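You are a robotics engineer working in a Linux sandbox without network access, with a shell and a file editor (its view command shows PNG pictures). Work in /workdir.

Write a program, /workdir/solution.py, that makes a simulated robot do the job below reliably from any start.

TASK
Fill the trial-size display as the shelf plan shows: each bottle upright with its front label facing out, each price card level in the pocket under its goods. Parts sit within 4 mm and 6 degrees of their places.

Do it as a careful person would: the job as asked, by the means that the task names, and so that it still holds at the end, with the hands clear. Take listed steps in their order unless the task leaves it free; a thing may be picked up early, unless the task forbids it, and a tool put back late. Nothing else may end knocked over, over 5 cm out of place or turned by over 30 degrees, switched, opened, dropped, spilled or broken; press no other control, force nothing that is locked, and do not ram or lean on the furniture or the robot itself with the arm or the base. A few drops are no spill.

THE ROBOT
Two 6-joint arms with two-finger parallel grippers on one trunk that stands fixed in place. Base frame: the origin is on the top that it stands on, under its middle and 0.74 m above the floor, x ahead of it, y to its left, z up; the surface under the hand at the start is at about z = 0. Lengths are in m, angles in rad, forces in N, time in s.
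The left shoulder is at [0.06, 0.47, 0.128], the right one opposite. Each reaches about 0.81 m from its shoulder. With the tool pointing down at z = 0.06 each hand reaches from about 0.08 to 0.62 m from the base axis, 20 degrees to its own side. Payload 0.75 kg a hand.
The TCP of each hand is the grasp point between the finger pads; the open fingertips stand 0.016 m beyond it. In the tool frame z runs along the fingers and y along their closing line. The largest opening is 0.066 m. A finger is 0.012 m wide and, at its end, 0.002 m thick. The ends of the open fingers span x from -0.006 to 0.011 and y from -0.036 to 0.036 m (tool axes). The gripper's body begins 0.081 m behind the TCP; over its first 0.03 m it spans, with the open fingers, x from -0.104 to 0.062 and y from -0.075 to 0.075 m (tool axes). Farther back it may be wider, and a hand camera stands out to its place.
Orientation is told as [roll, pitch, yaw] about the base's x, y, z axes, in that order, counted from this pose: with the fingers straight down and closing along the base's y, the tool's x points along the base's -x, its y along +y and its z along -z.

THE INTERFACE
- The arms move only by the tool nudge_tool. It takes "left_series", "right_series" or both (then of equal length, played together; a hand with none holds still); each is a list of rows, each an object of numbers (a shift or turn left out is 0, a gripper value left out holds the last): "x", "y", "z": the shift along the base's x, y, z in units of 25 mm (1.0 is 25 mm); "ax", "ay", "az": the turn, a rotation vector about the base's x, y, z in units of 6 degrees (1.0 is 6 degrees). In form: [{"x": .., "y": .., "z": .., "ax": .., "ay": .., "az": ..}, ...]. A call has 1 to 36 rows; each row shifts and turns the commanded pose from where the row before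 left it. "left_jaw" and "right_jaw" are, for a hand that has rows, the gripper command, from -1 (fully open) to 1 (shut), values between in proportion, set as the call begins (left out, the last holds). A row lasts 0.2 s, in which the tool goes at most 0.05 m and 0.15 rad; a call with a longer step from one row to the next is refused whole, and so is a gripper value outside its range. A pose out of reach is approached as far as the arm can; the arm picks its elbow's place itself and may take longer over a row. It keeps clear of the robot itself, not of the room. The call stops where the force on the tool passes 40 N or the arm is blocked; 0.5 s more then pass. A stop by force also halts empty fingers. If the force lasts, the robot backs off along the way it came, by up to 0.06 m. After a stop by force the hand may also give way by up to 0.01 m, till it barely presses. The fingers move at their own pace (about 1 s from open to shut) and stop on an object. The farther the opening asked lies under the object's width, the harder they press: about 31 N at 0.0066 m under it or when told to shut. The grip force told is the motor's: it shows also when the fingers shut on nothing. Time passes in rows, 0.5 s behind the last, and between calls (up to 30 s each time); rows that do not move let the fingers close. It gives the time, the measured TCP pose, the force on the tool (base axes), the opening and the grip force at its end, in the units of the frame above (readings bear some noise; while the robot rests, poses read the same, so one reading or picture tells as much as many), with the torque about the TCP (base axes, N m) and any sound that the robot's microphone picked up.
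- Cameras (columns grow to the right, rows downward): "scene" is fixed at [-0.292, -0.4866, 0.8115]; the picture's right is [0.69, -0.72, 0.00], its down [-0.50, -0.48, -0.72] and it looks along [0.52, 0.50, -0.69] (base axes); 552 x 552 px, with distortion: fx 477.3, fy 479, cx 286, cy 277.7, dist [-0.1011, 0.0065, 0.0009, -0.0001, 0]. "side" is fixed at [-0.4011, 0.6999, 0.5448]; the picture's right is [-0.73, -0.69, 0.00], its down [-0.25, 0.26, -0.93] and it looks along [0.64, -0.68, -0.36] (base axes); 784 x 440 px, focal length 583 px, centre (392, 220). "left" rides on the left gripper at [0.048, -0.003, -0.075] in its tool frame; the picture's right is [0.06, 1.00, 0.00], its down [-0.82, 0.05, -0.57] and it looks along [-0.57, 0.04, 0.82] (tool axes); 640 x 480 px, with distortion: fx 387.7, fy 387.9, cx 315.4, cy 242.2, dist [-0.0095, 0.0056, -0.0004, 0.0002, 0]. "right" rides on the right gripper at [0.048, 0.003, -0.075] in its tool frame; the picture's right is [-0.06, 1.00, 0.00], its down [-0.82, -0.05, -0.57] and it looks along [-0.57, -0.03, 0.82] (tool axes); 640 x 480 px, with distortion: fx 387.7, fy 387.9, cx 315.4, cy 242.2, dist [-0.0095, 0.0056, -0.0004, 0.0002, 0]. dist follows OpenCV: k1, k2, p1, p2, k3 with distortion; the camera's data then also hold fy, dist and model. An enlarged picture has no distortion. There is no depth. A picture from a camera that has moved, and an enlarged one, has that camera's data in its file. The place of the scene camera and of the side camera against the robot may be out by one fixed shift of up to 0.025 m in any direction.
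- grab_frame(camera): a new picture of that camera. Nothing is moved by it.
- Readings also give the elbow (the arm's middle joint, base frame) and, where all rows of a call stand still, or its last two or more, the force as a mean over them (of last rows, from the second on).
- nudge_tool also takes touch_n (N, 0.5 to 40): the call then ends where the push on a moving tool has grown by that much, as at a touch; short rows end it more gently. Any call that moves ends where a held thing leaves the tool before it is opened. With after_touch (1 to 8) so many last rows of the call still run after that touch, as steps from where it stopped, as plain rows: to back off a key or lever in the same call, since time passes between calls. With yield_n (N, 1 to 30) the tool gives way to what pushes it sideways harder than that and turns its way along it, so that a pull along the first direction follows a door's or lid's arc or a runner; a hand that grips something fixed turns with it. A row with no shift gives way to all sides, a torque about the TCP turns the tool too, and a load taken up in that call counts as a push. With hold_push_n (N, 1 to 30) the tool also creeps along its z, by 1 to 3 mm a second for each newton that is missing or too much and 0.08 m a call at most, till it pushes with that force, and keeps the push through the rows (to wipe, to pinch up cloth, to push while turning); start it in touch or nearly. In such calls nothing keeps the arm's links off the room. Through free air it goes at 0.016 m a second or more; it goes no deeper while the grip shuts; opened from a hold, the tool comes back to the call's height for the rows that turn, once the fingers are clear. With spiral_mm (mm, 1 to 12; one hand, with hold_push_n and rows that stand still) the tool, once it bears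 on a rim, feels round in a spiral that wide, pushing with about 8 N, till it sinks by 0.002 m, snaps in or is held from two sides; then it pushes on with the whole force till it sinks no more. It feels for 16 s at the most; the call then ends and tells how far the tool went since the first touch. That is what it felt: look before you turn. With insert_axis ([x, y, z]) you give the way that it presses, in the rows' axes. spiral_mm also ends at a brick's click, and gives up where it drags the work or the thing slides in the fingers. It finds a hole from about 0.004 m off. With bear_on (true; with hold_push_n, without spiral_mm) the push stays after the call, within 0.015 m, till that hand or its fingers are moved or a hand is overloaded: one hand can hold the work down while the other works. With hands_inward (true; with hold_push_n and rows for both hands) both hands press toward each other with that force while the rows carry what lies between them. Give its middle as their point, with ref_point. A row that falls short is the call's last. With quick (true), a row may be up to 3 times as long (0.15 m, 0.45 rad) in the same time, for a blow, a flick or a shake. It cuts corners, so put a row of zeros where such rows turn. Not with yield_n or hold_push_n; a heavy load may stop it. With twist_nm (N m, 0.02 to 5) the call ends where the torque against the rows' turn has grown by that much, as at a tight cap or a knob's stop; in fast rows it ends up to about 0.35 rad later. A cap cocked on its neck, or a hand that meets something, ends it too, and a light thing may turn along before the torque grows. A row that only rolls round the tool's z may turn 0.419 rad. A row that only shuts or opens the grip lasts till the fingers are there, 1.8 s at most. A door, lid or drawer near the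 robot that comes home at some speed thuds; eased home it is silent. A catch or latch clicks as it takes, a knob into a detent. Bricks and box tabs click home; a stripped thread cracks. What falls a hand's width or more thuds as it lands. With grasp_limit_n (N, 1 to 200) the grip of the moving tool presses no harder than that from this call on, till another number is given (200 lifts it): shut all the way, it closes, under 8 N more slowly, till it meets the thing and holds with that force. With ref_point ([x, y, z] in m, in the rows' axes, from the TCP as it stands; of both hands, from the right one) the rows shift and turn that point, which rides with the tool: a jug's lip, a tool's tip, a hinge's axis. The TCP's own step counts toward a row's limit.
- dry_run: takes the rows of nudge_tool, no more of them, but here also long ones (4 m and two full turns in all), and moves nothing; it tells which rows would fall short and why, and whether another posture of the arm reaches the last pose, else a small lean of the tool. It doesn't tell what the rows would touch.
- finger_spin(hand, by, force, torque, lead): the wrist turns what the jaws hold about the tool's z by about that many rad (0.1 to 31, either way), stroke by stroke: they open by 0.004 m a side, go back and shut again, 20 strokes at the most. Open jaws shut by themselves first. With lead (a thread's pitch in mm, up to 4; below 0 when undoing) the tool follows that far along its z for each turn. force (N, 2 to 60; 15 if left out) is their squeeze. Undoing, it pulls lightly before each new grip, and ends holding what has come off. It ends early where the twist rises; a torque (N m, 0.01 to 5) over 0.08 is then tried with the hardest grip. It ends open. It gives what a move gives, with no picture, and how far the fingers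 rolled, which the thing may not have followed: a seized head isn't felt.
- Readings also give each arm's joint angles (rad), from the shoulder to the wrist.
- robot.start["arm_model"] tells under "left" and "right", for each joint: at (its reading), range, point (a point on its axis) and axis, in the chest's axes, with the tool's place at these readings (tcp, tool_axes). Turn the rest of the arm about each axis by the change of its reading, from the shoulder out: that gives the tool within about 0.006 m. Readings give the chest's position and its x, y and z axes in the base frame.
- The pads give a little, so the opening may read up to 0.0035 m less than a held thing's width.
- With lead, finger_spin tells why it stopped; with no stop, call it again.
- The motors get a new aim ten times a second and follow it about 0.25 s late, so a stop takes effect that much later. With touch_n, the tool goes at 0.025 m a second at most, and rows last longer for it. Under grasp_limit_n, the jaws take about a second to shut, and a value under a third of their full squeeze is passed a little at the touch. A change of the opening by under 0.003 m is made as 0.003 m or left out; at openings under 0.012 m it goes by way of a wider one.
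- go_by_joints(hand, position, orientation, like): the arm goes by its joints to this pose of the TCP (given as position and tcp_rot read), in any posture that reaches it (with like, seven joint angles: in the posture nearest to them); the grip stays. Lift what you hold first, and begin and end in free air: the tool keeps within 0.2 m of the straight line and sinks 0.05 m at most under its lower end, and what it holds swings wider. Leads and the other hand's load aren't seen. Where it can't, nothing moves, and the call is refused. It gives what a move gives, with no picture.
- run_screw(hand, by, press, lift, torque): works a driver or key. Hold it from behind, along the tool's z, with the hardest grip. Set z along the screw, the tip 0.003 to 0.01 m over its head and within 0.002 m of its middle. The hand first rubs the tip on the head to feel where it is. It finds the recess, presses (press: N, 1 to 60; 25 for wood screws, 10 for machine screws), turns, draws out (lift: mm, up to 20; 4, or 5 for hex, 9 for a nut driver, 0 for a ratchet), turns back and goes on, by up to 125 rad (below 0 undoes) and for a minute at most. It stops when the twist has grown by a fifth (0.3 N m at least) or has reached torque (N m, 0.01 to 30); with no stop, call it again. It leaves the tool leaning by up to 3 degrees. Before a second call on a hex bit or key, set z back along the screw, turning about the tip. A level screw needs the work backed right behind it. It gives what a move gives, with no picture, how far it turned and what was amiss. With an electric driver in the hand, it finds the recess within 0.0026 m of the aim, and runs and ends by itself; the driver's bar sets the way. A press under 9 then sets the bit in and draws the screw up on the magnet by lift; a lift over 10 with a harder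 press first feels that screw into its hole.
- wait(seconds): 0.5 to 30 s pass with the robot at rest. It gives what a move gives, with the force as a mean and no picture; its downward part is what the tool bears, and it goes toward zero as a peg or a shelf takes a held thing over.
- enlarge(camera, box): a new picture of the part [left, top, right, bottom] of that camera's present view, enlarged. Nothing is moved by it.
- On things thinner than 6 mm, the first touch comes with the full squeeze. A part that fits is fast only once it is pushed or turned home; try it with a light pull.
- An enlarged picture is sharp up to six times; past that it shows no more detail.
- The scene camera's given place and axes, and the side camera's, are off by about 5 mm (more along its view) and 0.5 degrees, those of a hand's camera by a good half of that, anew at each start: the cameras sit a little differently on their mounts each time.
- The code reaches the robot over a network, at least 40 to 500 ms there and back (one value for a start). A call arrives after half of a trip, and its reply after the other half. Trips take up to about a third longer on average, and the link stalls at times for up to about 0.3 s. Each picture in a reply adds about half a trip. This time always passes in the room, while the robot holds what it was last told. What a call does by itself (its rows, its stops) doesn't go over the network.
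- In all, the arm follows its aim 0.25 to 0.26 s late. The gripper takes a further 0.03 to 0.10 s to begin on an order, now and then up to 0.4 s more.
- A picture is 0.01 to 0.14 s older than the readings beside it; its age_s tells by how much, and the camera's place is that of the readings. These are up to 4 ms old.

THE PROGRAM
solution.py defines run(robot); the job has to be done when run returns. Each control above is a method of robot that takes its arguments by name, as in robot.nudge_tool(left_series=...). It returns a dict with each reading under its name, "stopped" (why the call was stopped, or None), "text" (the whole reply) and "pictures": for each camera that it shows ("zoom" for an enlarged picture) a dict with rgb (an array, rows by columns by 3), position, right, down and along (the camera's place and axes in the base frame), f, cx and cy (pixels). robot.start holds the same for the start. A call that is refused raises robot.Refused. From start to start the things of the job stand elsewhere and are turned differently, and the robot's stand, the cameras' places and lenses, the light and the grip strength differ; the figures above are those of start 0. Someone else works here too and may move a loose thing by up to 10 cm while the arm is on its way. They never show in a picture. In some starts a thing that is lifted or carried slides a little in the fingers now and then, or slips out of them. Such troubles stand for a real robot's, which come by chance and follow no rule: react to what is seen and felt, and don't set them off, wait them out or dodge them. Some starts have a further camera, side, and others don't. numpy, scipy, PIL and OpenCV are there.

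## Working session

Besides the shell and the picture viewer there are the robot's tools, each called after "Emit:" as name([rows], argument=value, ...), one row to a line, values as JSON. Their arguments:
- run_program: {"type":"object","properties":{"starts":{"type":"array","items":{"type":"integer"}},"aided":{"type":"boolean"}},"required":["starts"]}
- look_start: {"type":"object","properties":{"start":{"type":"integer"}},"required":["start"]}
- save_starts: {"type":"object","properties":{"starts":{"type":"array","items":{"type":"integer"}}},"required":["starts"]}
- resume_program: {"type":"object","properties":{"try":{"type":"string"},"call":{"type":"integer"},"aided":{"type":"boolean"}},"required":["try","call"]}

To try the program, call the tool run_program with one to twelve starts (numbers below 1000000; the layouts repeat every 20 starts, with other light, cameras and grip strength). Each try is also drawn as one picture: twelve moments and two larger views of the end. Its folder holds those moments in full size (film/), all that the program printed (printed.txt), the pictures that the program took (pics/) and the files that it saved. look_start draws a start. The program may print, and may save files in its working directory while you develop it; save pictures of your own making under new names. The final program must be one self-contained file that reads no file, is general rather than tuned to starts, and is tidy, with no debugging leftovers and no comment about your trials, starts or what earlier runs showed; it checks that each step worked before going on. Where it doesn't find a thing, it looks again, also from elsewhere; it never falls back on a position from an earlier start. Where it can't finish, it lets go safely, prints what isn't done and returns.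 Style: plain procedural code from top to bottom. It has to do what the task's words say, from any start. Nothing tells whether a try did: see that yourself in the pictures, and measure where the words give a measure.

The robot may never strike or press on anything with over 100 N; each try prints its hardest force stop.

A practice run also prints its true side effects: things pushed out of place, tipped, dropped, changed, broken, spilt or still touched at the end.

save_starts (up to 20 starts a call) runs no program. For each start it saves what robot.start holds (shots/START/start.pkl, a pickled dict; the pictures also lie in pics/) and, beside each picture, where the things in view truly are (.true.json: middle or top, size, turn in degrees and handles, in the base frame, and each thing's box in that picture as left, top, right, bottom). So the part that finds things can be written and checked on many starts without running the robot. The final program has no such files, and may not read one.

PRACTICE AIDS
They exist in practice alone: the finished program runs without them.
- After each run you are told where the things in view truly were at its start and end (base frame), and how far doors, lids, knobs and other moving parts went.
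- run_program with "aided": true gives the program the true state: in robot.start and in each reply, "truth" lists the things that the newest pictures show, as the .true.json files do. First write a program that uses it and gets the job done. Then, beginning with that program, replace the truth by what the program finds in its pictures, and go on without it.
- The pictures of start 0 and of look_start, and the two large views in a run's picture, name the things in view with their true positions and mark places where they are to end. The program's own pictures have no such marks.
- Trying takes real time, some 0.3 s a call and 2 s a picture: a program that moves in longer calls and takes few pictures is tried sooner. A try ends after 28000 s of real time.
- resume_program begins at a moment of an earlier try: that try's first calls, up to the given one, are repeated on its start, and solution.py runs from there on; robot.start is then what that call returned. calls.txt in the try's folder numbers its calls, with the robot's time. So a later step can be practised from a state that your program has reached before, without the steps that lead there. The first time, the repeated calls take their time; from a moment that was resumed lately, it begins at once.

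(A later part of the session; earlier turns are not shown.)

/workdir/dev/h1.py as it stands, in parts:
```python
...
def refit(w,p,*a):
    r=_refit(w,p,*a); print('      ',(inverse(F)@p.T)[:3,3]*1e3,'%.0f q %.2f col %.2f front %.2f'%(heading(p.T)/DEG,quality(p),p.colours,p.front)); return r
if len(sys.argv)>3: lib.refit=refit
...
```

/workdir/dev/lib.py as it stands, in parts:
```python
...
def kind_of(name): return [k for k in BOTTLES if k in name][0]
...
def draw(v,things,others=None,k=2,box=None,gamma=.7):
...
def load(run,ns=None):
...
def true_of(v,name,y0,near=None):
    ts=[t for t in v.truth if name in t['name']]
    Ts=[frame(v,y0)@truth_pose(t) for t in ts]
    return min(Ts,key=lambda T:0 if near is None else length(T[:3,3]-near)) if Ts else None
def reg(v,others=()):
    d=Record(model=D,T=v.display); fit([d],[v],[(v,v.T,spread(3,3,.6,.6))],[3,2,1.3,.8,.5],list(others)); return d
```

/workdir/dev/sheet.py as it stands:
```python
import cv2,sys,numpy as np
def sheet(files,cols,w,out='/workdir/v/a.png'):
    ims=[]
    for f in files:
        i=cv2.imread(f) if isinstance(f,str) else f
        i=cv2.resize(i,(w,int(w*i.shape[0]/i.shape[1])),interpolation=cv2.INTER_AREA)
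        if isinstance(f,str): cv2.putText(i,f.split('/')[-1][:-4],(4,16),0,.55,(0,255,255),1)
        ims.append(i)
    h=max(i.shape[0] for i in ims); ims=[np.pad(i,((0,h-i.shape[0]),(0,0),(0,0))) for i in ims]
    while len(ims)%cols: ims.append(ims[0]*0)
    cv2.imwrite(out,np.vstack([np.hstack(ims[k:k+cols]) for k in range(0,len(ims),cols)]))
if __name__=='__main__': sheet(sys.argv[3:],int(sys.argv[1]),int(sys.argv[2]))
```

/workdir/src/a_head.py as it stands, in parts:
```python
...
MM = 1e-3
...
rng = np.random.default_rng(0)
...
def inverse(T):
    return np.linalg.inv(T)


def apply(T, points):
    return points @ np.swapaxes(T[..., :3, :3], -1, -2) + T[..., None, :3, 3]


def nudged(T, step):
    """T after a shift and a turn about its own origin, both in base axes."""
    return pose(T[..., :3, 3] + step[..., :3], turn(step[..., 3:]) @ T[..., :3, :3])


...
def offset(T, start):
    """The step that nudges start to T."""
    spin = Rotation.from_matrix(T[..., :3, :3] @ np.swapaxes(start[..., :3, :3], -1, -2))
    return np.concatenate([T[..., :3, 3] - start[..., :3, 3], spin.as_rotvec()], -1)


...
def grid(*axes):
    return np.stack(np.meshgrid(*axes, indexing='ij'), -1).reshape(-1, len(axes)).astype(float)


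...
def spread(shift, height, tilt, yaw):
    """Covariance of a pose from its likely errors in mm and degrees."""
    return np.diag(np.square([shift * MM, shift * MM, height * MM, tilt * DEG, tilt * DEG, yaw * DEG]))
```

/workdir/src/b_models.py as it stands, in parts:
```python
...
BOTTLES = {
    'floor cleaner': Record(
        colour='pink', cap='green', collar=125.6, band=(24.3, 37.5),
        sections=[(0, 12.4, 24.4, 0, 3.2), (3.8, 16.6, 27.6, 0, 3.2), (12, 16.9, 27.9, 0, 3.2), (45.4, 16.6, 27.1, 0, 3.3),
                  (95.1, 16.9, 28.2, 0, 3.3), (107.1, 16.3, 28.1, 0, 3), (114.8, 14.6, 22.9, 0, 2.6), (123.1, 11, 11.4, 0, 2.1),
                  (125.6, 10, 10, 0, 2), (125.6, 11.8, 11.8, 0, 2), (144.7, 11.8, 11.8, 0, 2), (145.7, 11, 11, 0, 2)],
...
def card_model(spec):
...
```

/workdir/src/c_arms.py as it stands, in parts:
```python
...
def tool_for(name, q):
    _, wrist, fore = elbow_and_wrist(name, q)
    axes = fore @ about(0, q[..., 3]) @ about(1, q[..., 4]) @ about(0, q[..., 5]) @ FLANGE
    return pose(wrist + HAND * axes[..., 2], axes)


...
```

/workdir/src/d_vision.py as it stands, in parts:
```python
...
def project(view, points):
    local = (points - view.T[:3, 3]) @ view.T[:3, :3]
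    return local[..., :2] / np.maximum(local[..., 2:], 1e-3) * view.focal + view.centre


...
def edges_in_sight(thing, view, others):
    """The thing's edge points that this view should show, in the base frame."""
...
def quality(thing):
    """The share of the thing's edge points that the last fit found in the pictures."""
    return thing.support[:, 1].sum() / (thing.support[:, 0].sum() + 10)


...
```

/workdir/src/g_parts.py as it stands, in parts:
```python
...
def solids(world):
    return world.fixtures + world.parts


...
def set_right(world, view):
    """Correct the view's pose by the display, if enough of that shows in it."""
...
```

View /workdir/v/a.png

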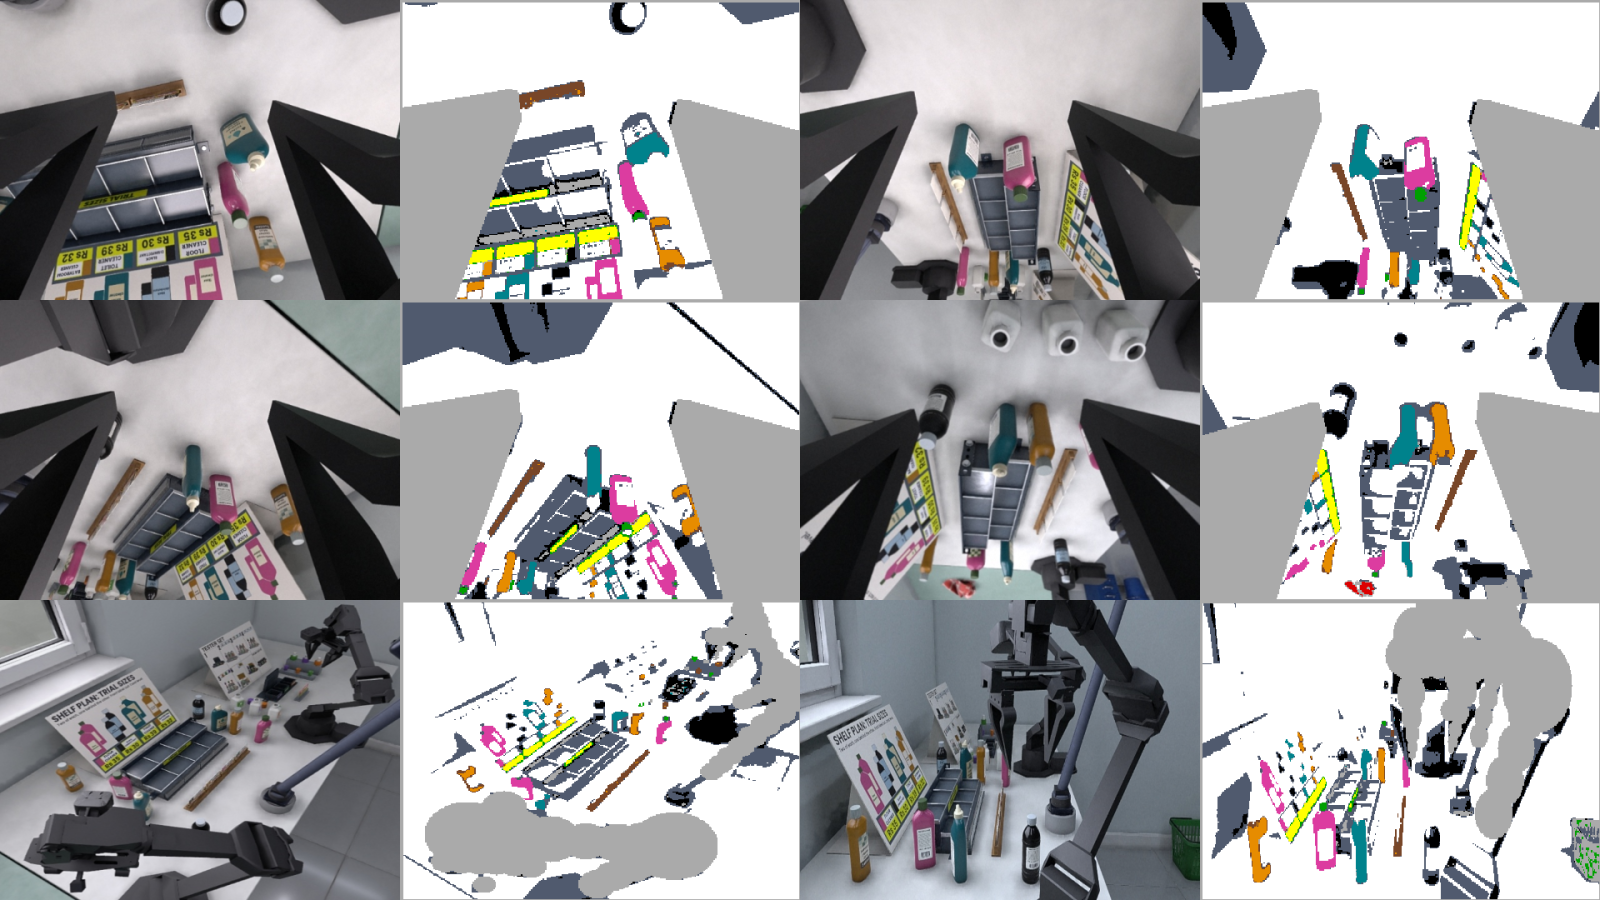

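```bash
cd /workdir/dev && python3 - <<'E'
from lib import *
r='/workdir/runs/009_start1/'
sheet([r+'im%03d.jpg'%n for n in (9,10,12,13,60,63,67,70,73,77,83,87)],4,420)
L=pickle.load(open(r+'log.pkl','rb'))
print([(d['n'],d['name'],d['tag'][6:]) for d in L if 60<=d['n']<=89])
E
```

```text
[(60, 'right', 'disinfectant price card free'), (61, 'right', 'disinfectant price card held'), (62, 'right', 'disinfectant price card held'), (63, 'scene', 'disinfectant price card held'), (64, 'left', 'disinfectant price card held'), (65, 'side', 'disinfectant price card held'), (66, 'right', 'disinfectant price card free'), (67, 'scene', 'disinfectant price card free'), (68, 'left', 'disinfectant price card free'), (69, 'side', 'disinfectant price card free'), (70, 'right', 'toilet cleaner price card free'), (71, 'right', 'toilet cleaner price card held'), (72, 'right', 'toilet cleaner price card held'), (73, 'scene', 'toilet cleaner price card held'), (74, 'left', 'toilet cleaner price card held'), (75, 'side', 'toilet cleaner price card held'), (76, 'right', 'toilet cleaner price card free'), (77, 'scene', 'toilet cleaner price card free'), (78, 'left', 'toilet cleaner price card free'), (79, 'side', 'toilet cleaner price card free'), (80, 'right', 'bathroom cleaner price card free'), (81, 'right', 'bathroom cleaner price card held'), (82, 'right', 'bathroom cleaner price card held'), (83, 'scene', 'bathroom cleaner price card held'), (84, 'left', 'bathroom cleaner price card held'), (85, 'side', 'bathroom cleaner price card held'), (86, 'right', 'bathroom cleaner price card free'), (87, 'scene', 'bathroom cleaner price card free'), (88, 'left', 'bathroom cleaner price card free'), (89, 'side', 'bathroom cleaner price card free')]
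```

View /workdir/v/a.png

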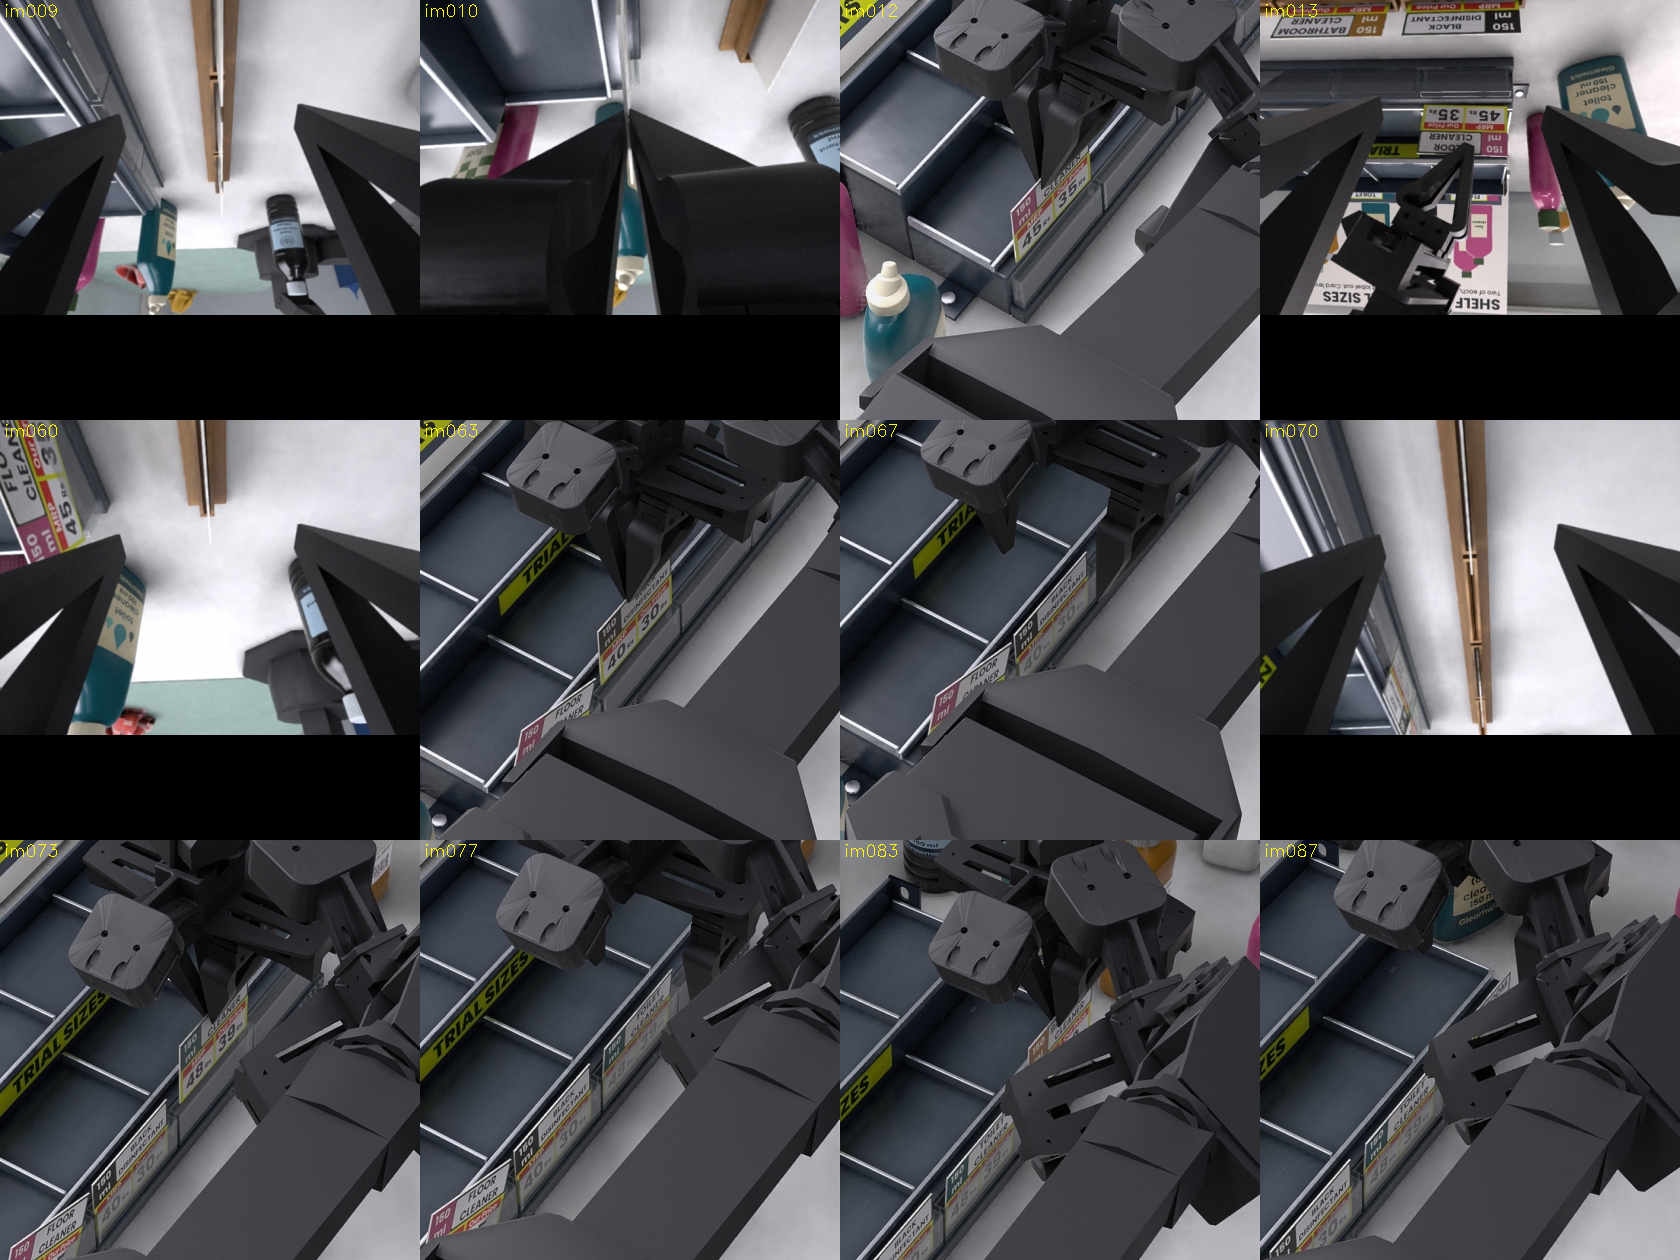

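```bash
cd /workdir/dev && cat > p1.py <<'E'
from lib import *
ns=(64,74,84,88,11,13,61,71)
V=load('009_start1',ns); ims=[]
for n in (64,74,84,88):
    v=V[n]; d=reg(v); print(n,d.support,(inverse(v.display)@v.T)[:3,3]*1e3, v.focal)
    ims.append((255*(v.rgb[...,::-1]/255.)**.6).astype(np.uint8))
sheet(ims,2,800)
E
python3 p1.py
```

```text
64 [[628.   435.78]] [-289.76   62.49  216.71] [503.2 503.2]
74 [[592.  392.2]] [-274.41   83.42  236.54] [535. 535.]
84 [[545.   397.25]] [-229.68   15.19  185.76] [387.7 387.9]
88 [[525.   404.21]] [-229.95   13.15  185.05] [387.7 387.9]
```

View /workdir/v/a.png

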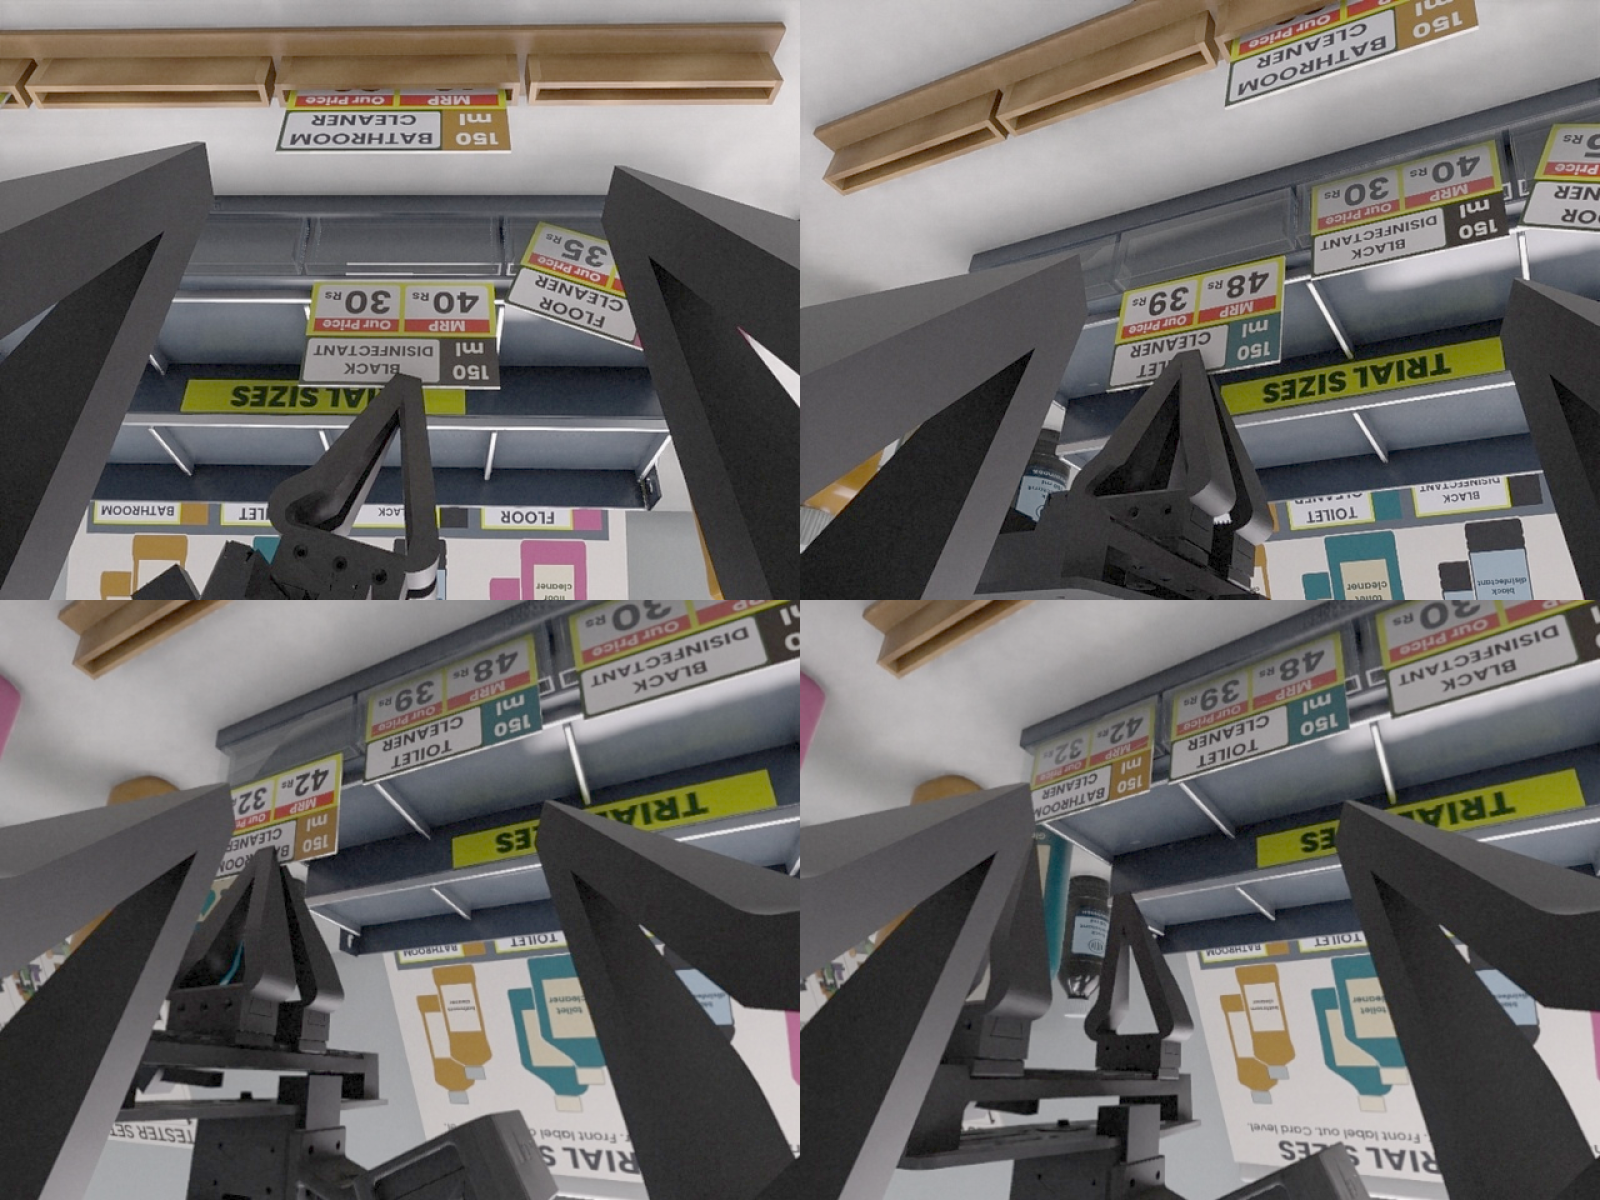

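```bash
cd /workdir/dev && cat > p2.py <<'E'
from lib import *
V=load('009_start1',(9,63,66,86,76,67)); ims=[]
for n,c in ((63,(-73,-20,35)),(86,(-73,-178,35)),(66,(-73,-2,35)),(76,(-73,-90,35))):
    v=V[n]; d=reg(v); print(n,d.support,(inverse(v.display)@v.T)[:3,3]*1e3, v.focal)
    k=6; p=project(v,apply(v.display,np.array([c])*MM))[0]; 
    M=np.array([[k,0,400-k*p[0]],[0,k,300-k*p[1]]]); im=cv2.warpAffine((255*(v.rgb[...,::-1]/255.)**.55).astype(np.uint8),M,(800,600),flags=cv2.INTER_CUBIC)
    for x,col in ((-68,(0,0,255)),(-72,(0,255,0)),(-76,(255,0,0)),(-80,(0,255,255))):
        P=project(v,apply(v.display,grid([x],np.arange(-180,180,10),[41])*MM))
        for u in P: cv2.circle(im,tuple(int(a) for a in M@np.r_[u,1]),2,col,-1)
    ims.append(im)
sheet(ims,2,800)
E
python3 p2.py
```

```text
63 [[354.   296.19]] [-470.95  613.22  895.48] [2301.1 2301.1]
86 [[462.   404.95]] [ -74.34 -176.86  180.57] [387.7 387.9]
66 [[216.   178.91]] [-83.76 -10.77 165.55] [387.7 387.9]
76 [[319.   273.87]] [-85.68 -85.59 182.17] [387.7 387.9]
```

View /workdir/v/a.png

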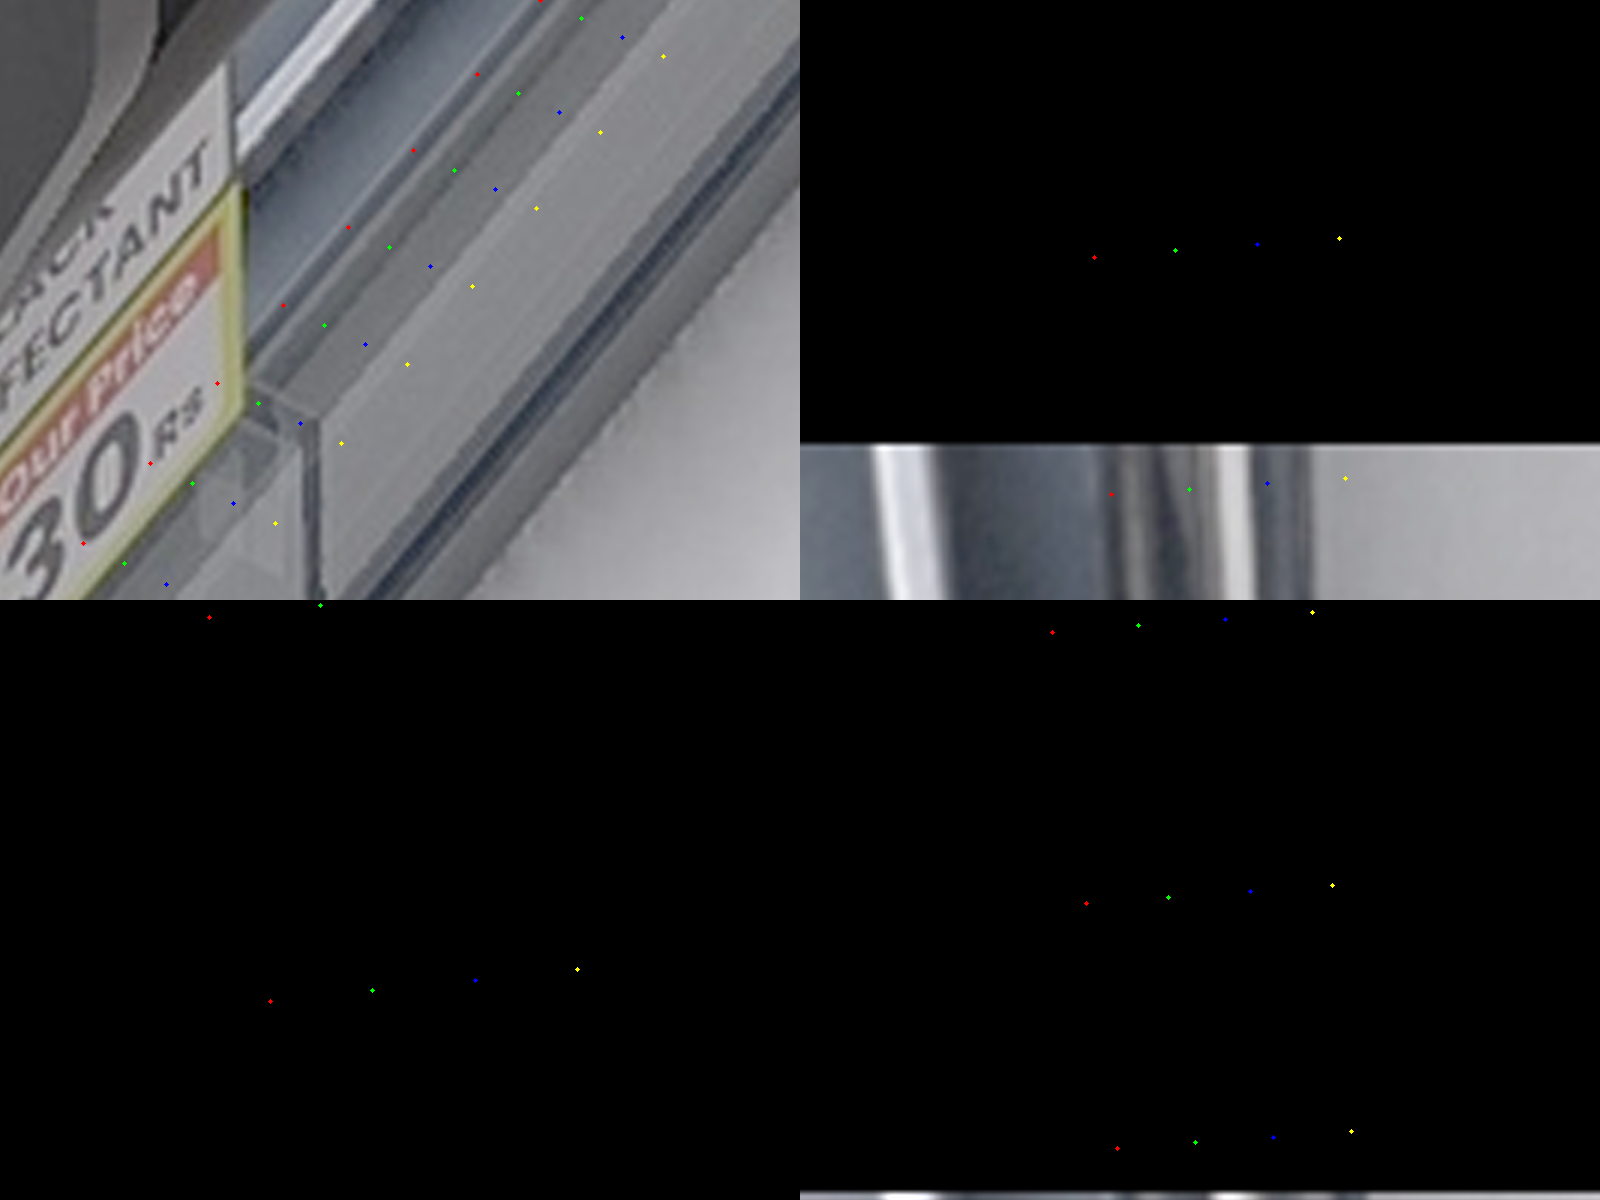

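```bash
cd /workdir/dev && cat > k3.py <<'E'
from lib import *
y0=-.02; ims=[]
for ns in ((11,12,13,14),(62,63,64,65),(66,67,68,69),(72,73,74,75),(76,77,78,79),(82,83,84,85),(86,87,88,89),(15,16,17,18)):
    V=load('009_start1',ns); views=list(V.values()); name=views[0].tag[:-5]; kind=kind_of(name)
    world=Record(display=Record(model=D,T=views[0].display),parts=[],cameras={n:Record(arm=None) for n in ('left','right','scene','side')}); world.fixtures=[world.display]
    for v in views: set_right(world,v)
    T=[t for t in (true_of(v,name,y0) for v in views) if t is not None][0]
    for trial in range(3):
        p=Record(kind=kind,sort='card',model=card_model(BOTTLES[kind]),T=nudged(T,rng.normal(size=6)*[.001,.003,.003,.03,.01,.01]))
        vs=refit(world,p,views,spread(4,4,4,4))
        print(views[0].tag,offset(p.T,T)*([1e3]*3+[57.3]*3),np.sqrt(np.diag(p.covariance))*([1e3]*3+[57.3]*3),'q %.2f col %.2f'%(quality(p),p.colours),p.support.round().tolist())
    for v in vs:
        if len(edges_in_sight(p,v,solids(world)))>30: ims.append(cv2.resize(draw(v,[p],solids(world),k=3,box=True),(300,300)))
sheet(ims,6,280)
E
python3 k3.py
```

```text
trial floor cleaner price card held [ 0.84  1.92  4.28  1.06 -0.16  0.04] [0.47 0.41 0.5  0.35 0.35 0.26] q 0.67 col 0.16 [[0.0, 0.0], [249.0, 187.0], [290.0, 240.0], [235.0, 96.0]]
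trial floor cleaner price card held [ 0.9   1.92  4.2   1.03 -0.16  0.02] [0.47 0.41 0.5  0.35 0.35 0.26] q 0.67 col 0.16 [[0.0, 0.0], [249.0, 187.0], [290.0, 240.0], [235.0, 96.0]]
trial floor cleaner price card held [ 0.87  1.88  4.2   1.03 -0.15  0.02] [0.47 0.41 0.5  0.35 0.35 0.26] q 0.67 col 0.16 [[0.0, 0.0], [249.0, 186.0], [290.0, 240.0], [235.0, 96.0]]
trial disinfectant price card held [-0.46 -0.13  2.02 -0.33 -0.19  0.36] [0.48 0.4  0.49 0.35 0.35 0.26] q 0.65 col 0.12 [[0.0, 0.0], [229.0, 174.0], [292.0, 239.0], [255.0, 96.0]]
trial disinfectant price card held [-0.43 -0.18  1.97 -0.4  -0.17  0.33] [0.48 0.4  0.49 0.35 0.35 0.26] q 0.65 col 0.11 [[0.0, 0.0], [229.0, 174.0], [292.0, 240.0], [255.0, 96.0]]
trial disinfectant price card held [-0.5  -0.17  2.03 -0.35 -0.14  0.37] [0.48 0.4  0.49 0.35 0.35 0.26] q 0.65 col 0.12 [[0.0, 0.0], [229.0, 174.0], [292.0, 240.0], [255.0, 96.0]]
trial disinfectant price card free [-0.25  0.56 -1.56  0.16  1.5   0.73] [0.52 0.4  0.53 0.42 0.42 0.29] q 0.60 col 0.30 [[0.0, 0.0], [143.0, 94.0], [262.0, 209.0], [271.0, 112.0]]
trial disinfectant price card free [-0.09  0.54 -1.7   0.06  1.42  0.62] [0.52 0.4  0.53 0.42 0.42 0.29] q 0.60 col 0.31 [[0.0, 0.0], [142.0, 93.0], [262.0, 210.0], [271.0, 111.0]]
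trial disinfectant price card free [-0.08  0.55 -1.67  0.02  1.38  0.6 ] [0.52 0.4  0.53 0.42 0.42 0.29] q 0.60 col 0.31 [[0.0, 0.0], [142.0, 93.0], [262.0, 210.0], [271.0, 111.0]]
trial toilet cleaner price card held [ 0.58  0.67  0.94  0.39  0.16 -0.21] [0.56 0.58 0.65 0.4  0.37 0.28] q 0.75 col 0.06 [[0.0, 0.0], [262.0, 190.0], [289.0, 245.0], [59.0, 30.0]]
trial toilet cleaner price card held [ 0.39  0.74  1.15  0.35  0.16 -0.24] [0.55 0.58 0.64 0.4  0.36 0.27] q 0.72 col 0.06 [[0.0, 0.0], [262.0, 191.0], [289.0, 244.0], [96.0, 38.0]]
trial toilet cleaner price card held [ 0.43  0.8   1.15  0.34  0.1  -0.24] [0.55 0.58 0.64 0.4  0.36 0.28] q 0.73 col 0.06 [[0.0, 0.0], [262.0, 191.0], [289.0, 244.0], [85.0, 35.0]]
trial toilet cleaner price card free [ 1.22  0.11 -1.52 -0.22 -2.62  0.  ] [0.89 0.75 1.   0.5  0.39 0.31] q 0.59 col 0.12 [[0.0, 0.0], [288.0, 136.0], [266.0, 196.0], [0.0, 0.0]]
trial toilet cleaner price card free [ 1.22  0.21 -1.53 -0.13 -2.64  0.03] [0.88 0.75 1.   0.5  0.38 0.31] q 0.58 col 0.12 [[0.0, 0.0], [293.0, 137.0], [272.0, 197.0], [0.0, 0.0]]
trial toilet cleaner price card free [ 1.19  0.22 -1.5  -0.03 -2.61  0.07] [0.88 0.75 1.   0.49 0.37 0.31] q 0.57 col 0.12 [[0.0, 0.0], [302.0, 140.0], [280.0, 200.0], [0.0, 0.0]]
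trial bathroom cleaner price card held [-1.17 -0.21 -3.78  0.2  -0.15  0.43] [0.89 0.96 0.9  0.57 0.65 0.51] q 0.57 col 0.06 [[0.0, 0.0], [197.0, 68.0], [211.0, 171.0], [0.0, 0.0]]
trial bathroom cleaner price card held [-0.3  -1.23 -4.45  0.02 -0.13  0.44] [0.9  0.96 0.91 0.57 0.65 0.5 ] q 0.57 col 0.05 [[0.0, 0.0], [195.0, 67.0], [210.0, 172.0], [0.0, 0.0]]
trial bathroom cleaner price card held [ 0.83 -0.79 -5.06  1.07 -0.41  2.37] [0.91 0.99 0.92 0.6  0.62 0.53] q 0.53 col 0.05 [[0.0, 0.0], [187.0, 51.0], [215.0, 167.0], [0.0, 0.0]]
trial bathroom cleaner price card free [-0.11 -0.92 -1.74 -0.91  1.03 -0.94] [0.65 0.78 0.69 0.52 0.49 0.3 ] q 0.46 col 0.20 [[0.0, 0.0], [149.0, 41.0], [232.0, 147.0], [263.0, 116.0]]
trial bathroom cleaner price card free [ 1.3  -1.31 -1.61 -0.74 -1.23 -0.78] [0.73 0.82 0.79 0.6  0.67 0.46] q 0.49 col 0.29 [[0.0, 0.0], [148.0, 41.0], [238.0, 152.0], [17.0, 9.0]]
trial bathroom cleaner price card free [-0.5  -0.31 -1.18 -0.42  1.   -0.56] [0.64 0.77 0.69 0.52 0.46 0.29] q 0.46 col 0.24 [[0.0, 0.0], [144.0, 41.0], [242.0, 147.0], [273.0, 122.0]]
trial floor cleaner price card free [ 6.    2.04  5.37 -5.24 -4.32 -3.41] [0.49 1.6  0.78 1.24 0.41 0.37] q 0.35 col -0.18 [[0.0, 0.0], [0.0, 0.0], [251.0, 96.0], [251.0, 84.0]]
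trial floor cleaner price card free [ 7.26  7.07  7.11  1.29 -6.9  -2.32] [0.5  1.94 0.89 1.42 0.45 0.47] q 0.36 col -0.16 [[0.0, 0.0], [0.0, 0.0], [196.0, 84.0], [246.0, 79.0]]
trial floor cleaner price card free [ 5.    8.87  8.01  0.43 -3.79 -0.37] [0.46 1.48 0.75 1.16 0.32 0.34] q 0.35 col -0.22 [[0.0, 0.0], [0.0, 0.0], [294.0, 94.0], [294.0, 118.0]]
```

View /workdir/v/a.png

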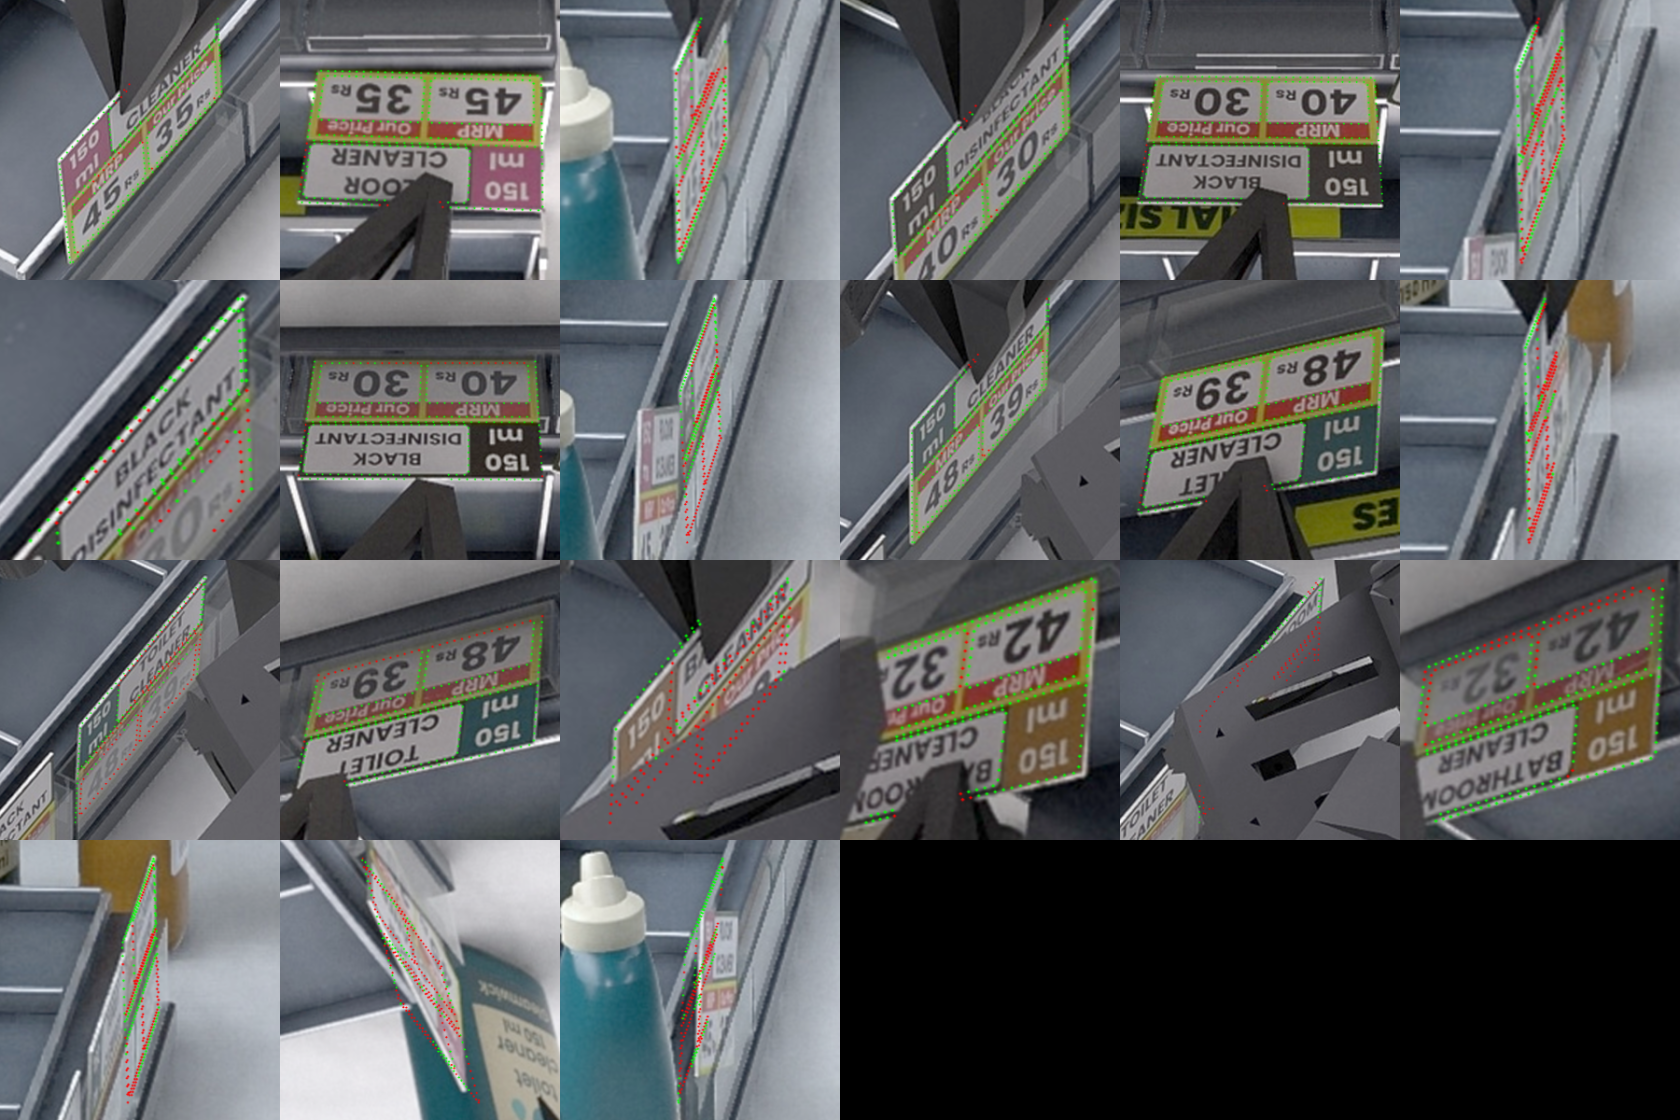

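```bash
cd /workdir/dev && python3 - <<'E'
from lib import *
L=pickle.load(open('/workdir/runs/009_start1/log.pkl','rb'))
for d in L:
    if d['n'] in (10,11,12,13,14,61,62,63,64,65,66,67,68,81,82,83,84,85,86,88,91,92,93,94,95):
        ts=[t for t in d['truth'] if t['name']==d['tag'][:-5]]; h='right' if d['n']<90 else 'left'; a=d['arms'][h]
        print(d['n'],d['name'],round(d['time'],1),[(t['centre'],t['size'],t['tilt'],t['yaw']) for t in ts],tool_for(h,a['q'])[:3,3]*1e3)
E
```

```text
10 right 80.2 [([0.283, 0.115, 0.087], [0.078, 0.001, 0.051], 1, -90.0)] [287.38 110.94 113.  ]
11 right 90.0 [([0.28, 0.114, 0.074], [0.078, 0.001, 0.051], 1, -91.0)] [283.93 110.59  99.84]
12 scene 101.7 [([0.281, 0.115, 0.08], [0.078, 0.001, 0.051], 1, -91.0)] [286.5 111.4 104.6]
13 left 101.7 [([0.281, 0.115, 0.08], [0.078, 0.001, 0.051], 1, -91.0)] [286.5 111.4 104.6]
14 side 101.7 [([0.281, 0.115, 0.08], [0.078, 0.001, 0.051], 1, -91.0)] [286.5 111.4 104.6]
61 right 613.2 [([0.282, 0.024, 0.082], [0.078, 0.001, 0.051], 1, -90.0)] [285.81  19.49 115.5 ]
62 right 623.1 [([0.28, 0.026, 0.072], [0.078, 0.001, 0.051], 0, -91.0)] [283.71  21.5  105.11]
63 scene 635.9 [([0.28, 0.026, 0.075], [0.078, 0.001, 0.051], 0, -90.0)] [285.6  21.5 108.1]
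64 left 635.9 [([0.28, 0.026, 0.075], [0.078, 0.001, 0.051], 0, -90.0)] [285.6  21.5 108.1]
65 side 635.9 [([0.28, 0.026, 0.075], [0.078, 0.001, 0.051], 0, -90.0)] [285.6  21.5 108.1]
66 right 663.9 [([0.28, 0.026, 0.038], [0.078, 0.001, 0.051], 0, -91.0)] [277.27  24.99 104.83]
67 scene 663.9 [([0.28, 0.026, 0.038], [0.078, 0.001, 0.051], 0, -91.0)] [277.27  24.99 104.83]
68 left 663.9 [([0.28, 0.026, 0.038], [0.078, 0.001, 0.051], 0, -91.0)] [277.27  24.99 104.83]
81 right 820.0 [([0.28, -0.153, 0.085], [0.078, 0.001, 0.051], 0, -91.0)] [ 284.42 -158.65  115.54]
82 right 823.6 [([0.279, -0.155, 0.072], [0.078, 0.001, 0.051], 0, -90.0)] [ 283.02 -159.91  101.89]
83 scene 831.2 [([0.278, -0.156, 0.068], [0.078, 0.001, 0.051], 0, -90.0)] [ 284.2 -161.    98.7]
84 left 831.2 [([0.278, -0.156, 0.068], [0.078, 0.001, 0.051], 0, -90.0)] [ 284.2 -161.    98.7]
85 side 831.2 [([0.278, -0.156, 0.068], [0.078, 0.001, 0.051], 0, -90.0)] [ 284.2 -161.    98.7]
86 right 862.1 [([0.28, -0.154, 0.038], [0.078, 0.001, 0.051], 1, -90.0)] [ 286.89 -158.62  108.51]
88 left 862.1 [([0.28, -0.154, 0.038], [0.078, 0.001, 0.051], 1, -90.0)] [ 286.89 -158.62  108.51]
91 left 923.3 [([0.192, -0.292, 0.073], [0.056, 0.034, 0.146], 0, -101.0), ([0.4, 0.119, 0.171], [0.056, 0.034, 0.146], 1, -91.0)] [401.22 114.71 244.51]
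92 left 933.0 [([0.192, -0.292, 0.073], [0.056, 0.034, 0.146], 0, -101.0), ([0.399, 0.114, 0.159], [0.056, 0.034, 0.146], 1, -89.0)] [400.08 110.66 232.77]
93 scene 940.1 [([0.192, -0.292, 0.073], [0.056, 0.034, 0.146], 0, -101.0), ([0.398, 0.115, 0.159], [0.056, 0.034, 0.146], 1, -89.0)] [400.3 112.1 233. ]
94 right 940.1 [([0.192, -0.292, 0.073], [0.056, 0.034, 0.146], 0, -101.0), ([0.398, 0.115, 0.159], [0.056, 0.034, 0.146], 1, -89.0)] [400.3 112.1 233. ]
95 side 940.1 [([0.192, -0.292, 0.073], [0.056, 0.034, 0.146], 0, -101.0), ([0.398, 0.115, 0.159], [0.056, 0.034, 0.146], 1, -89.0)] [400.3 112.1 233. ]
```

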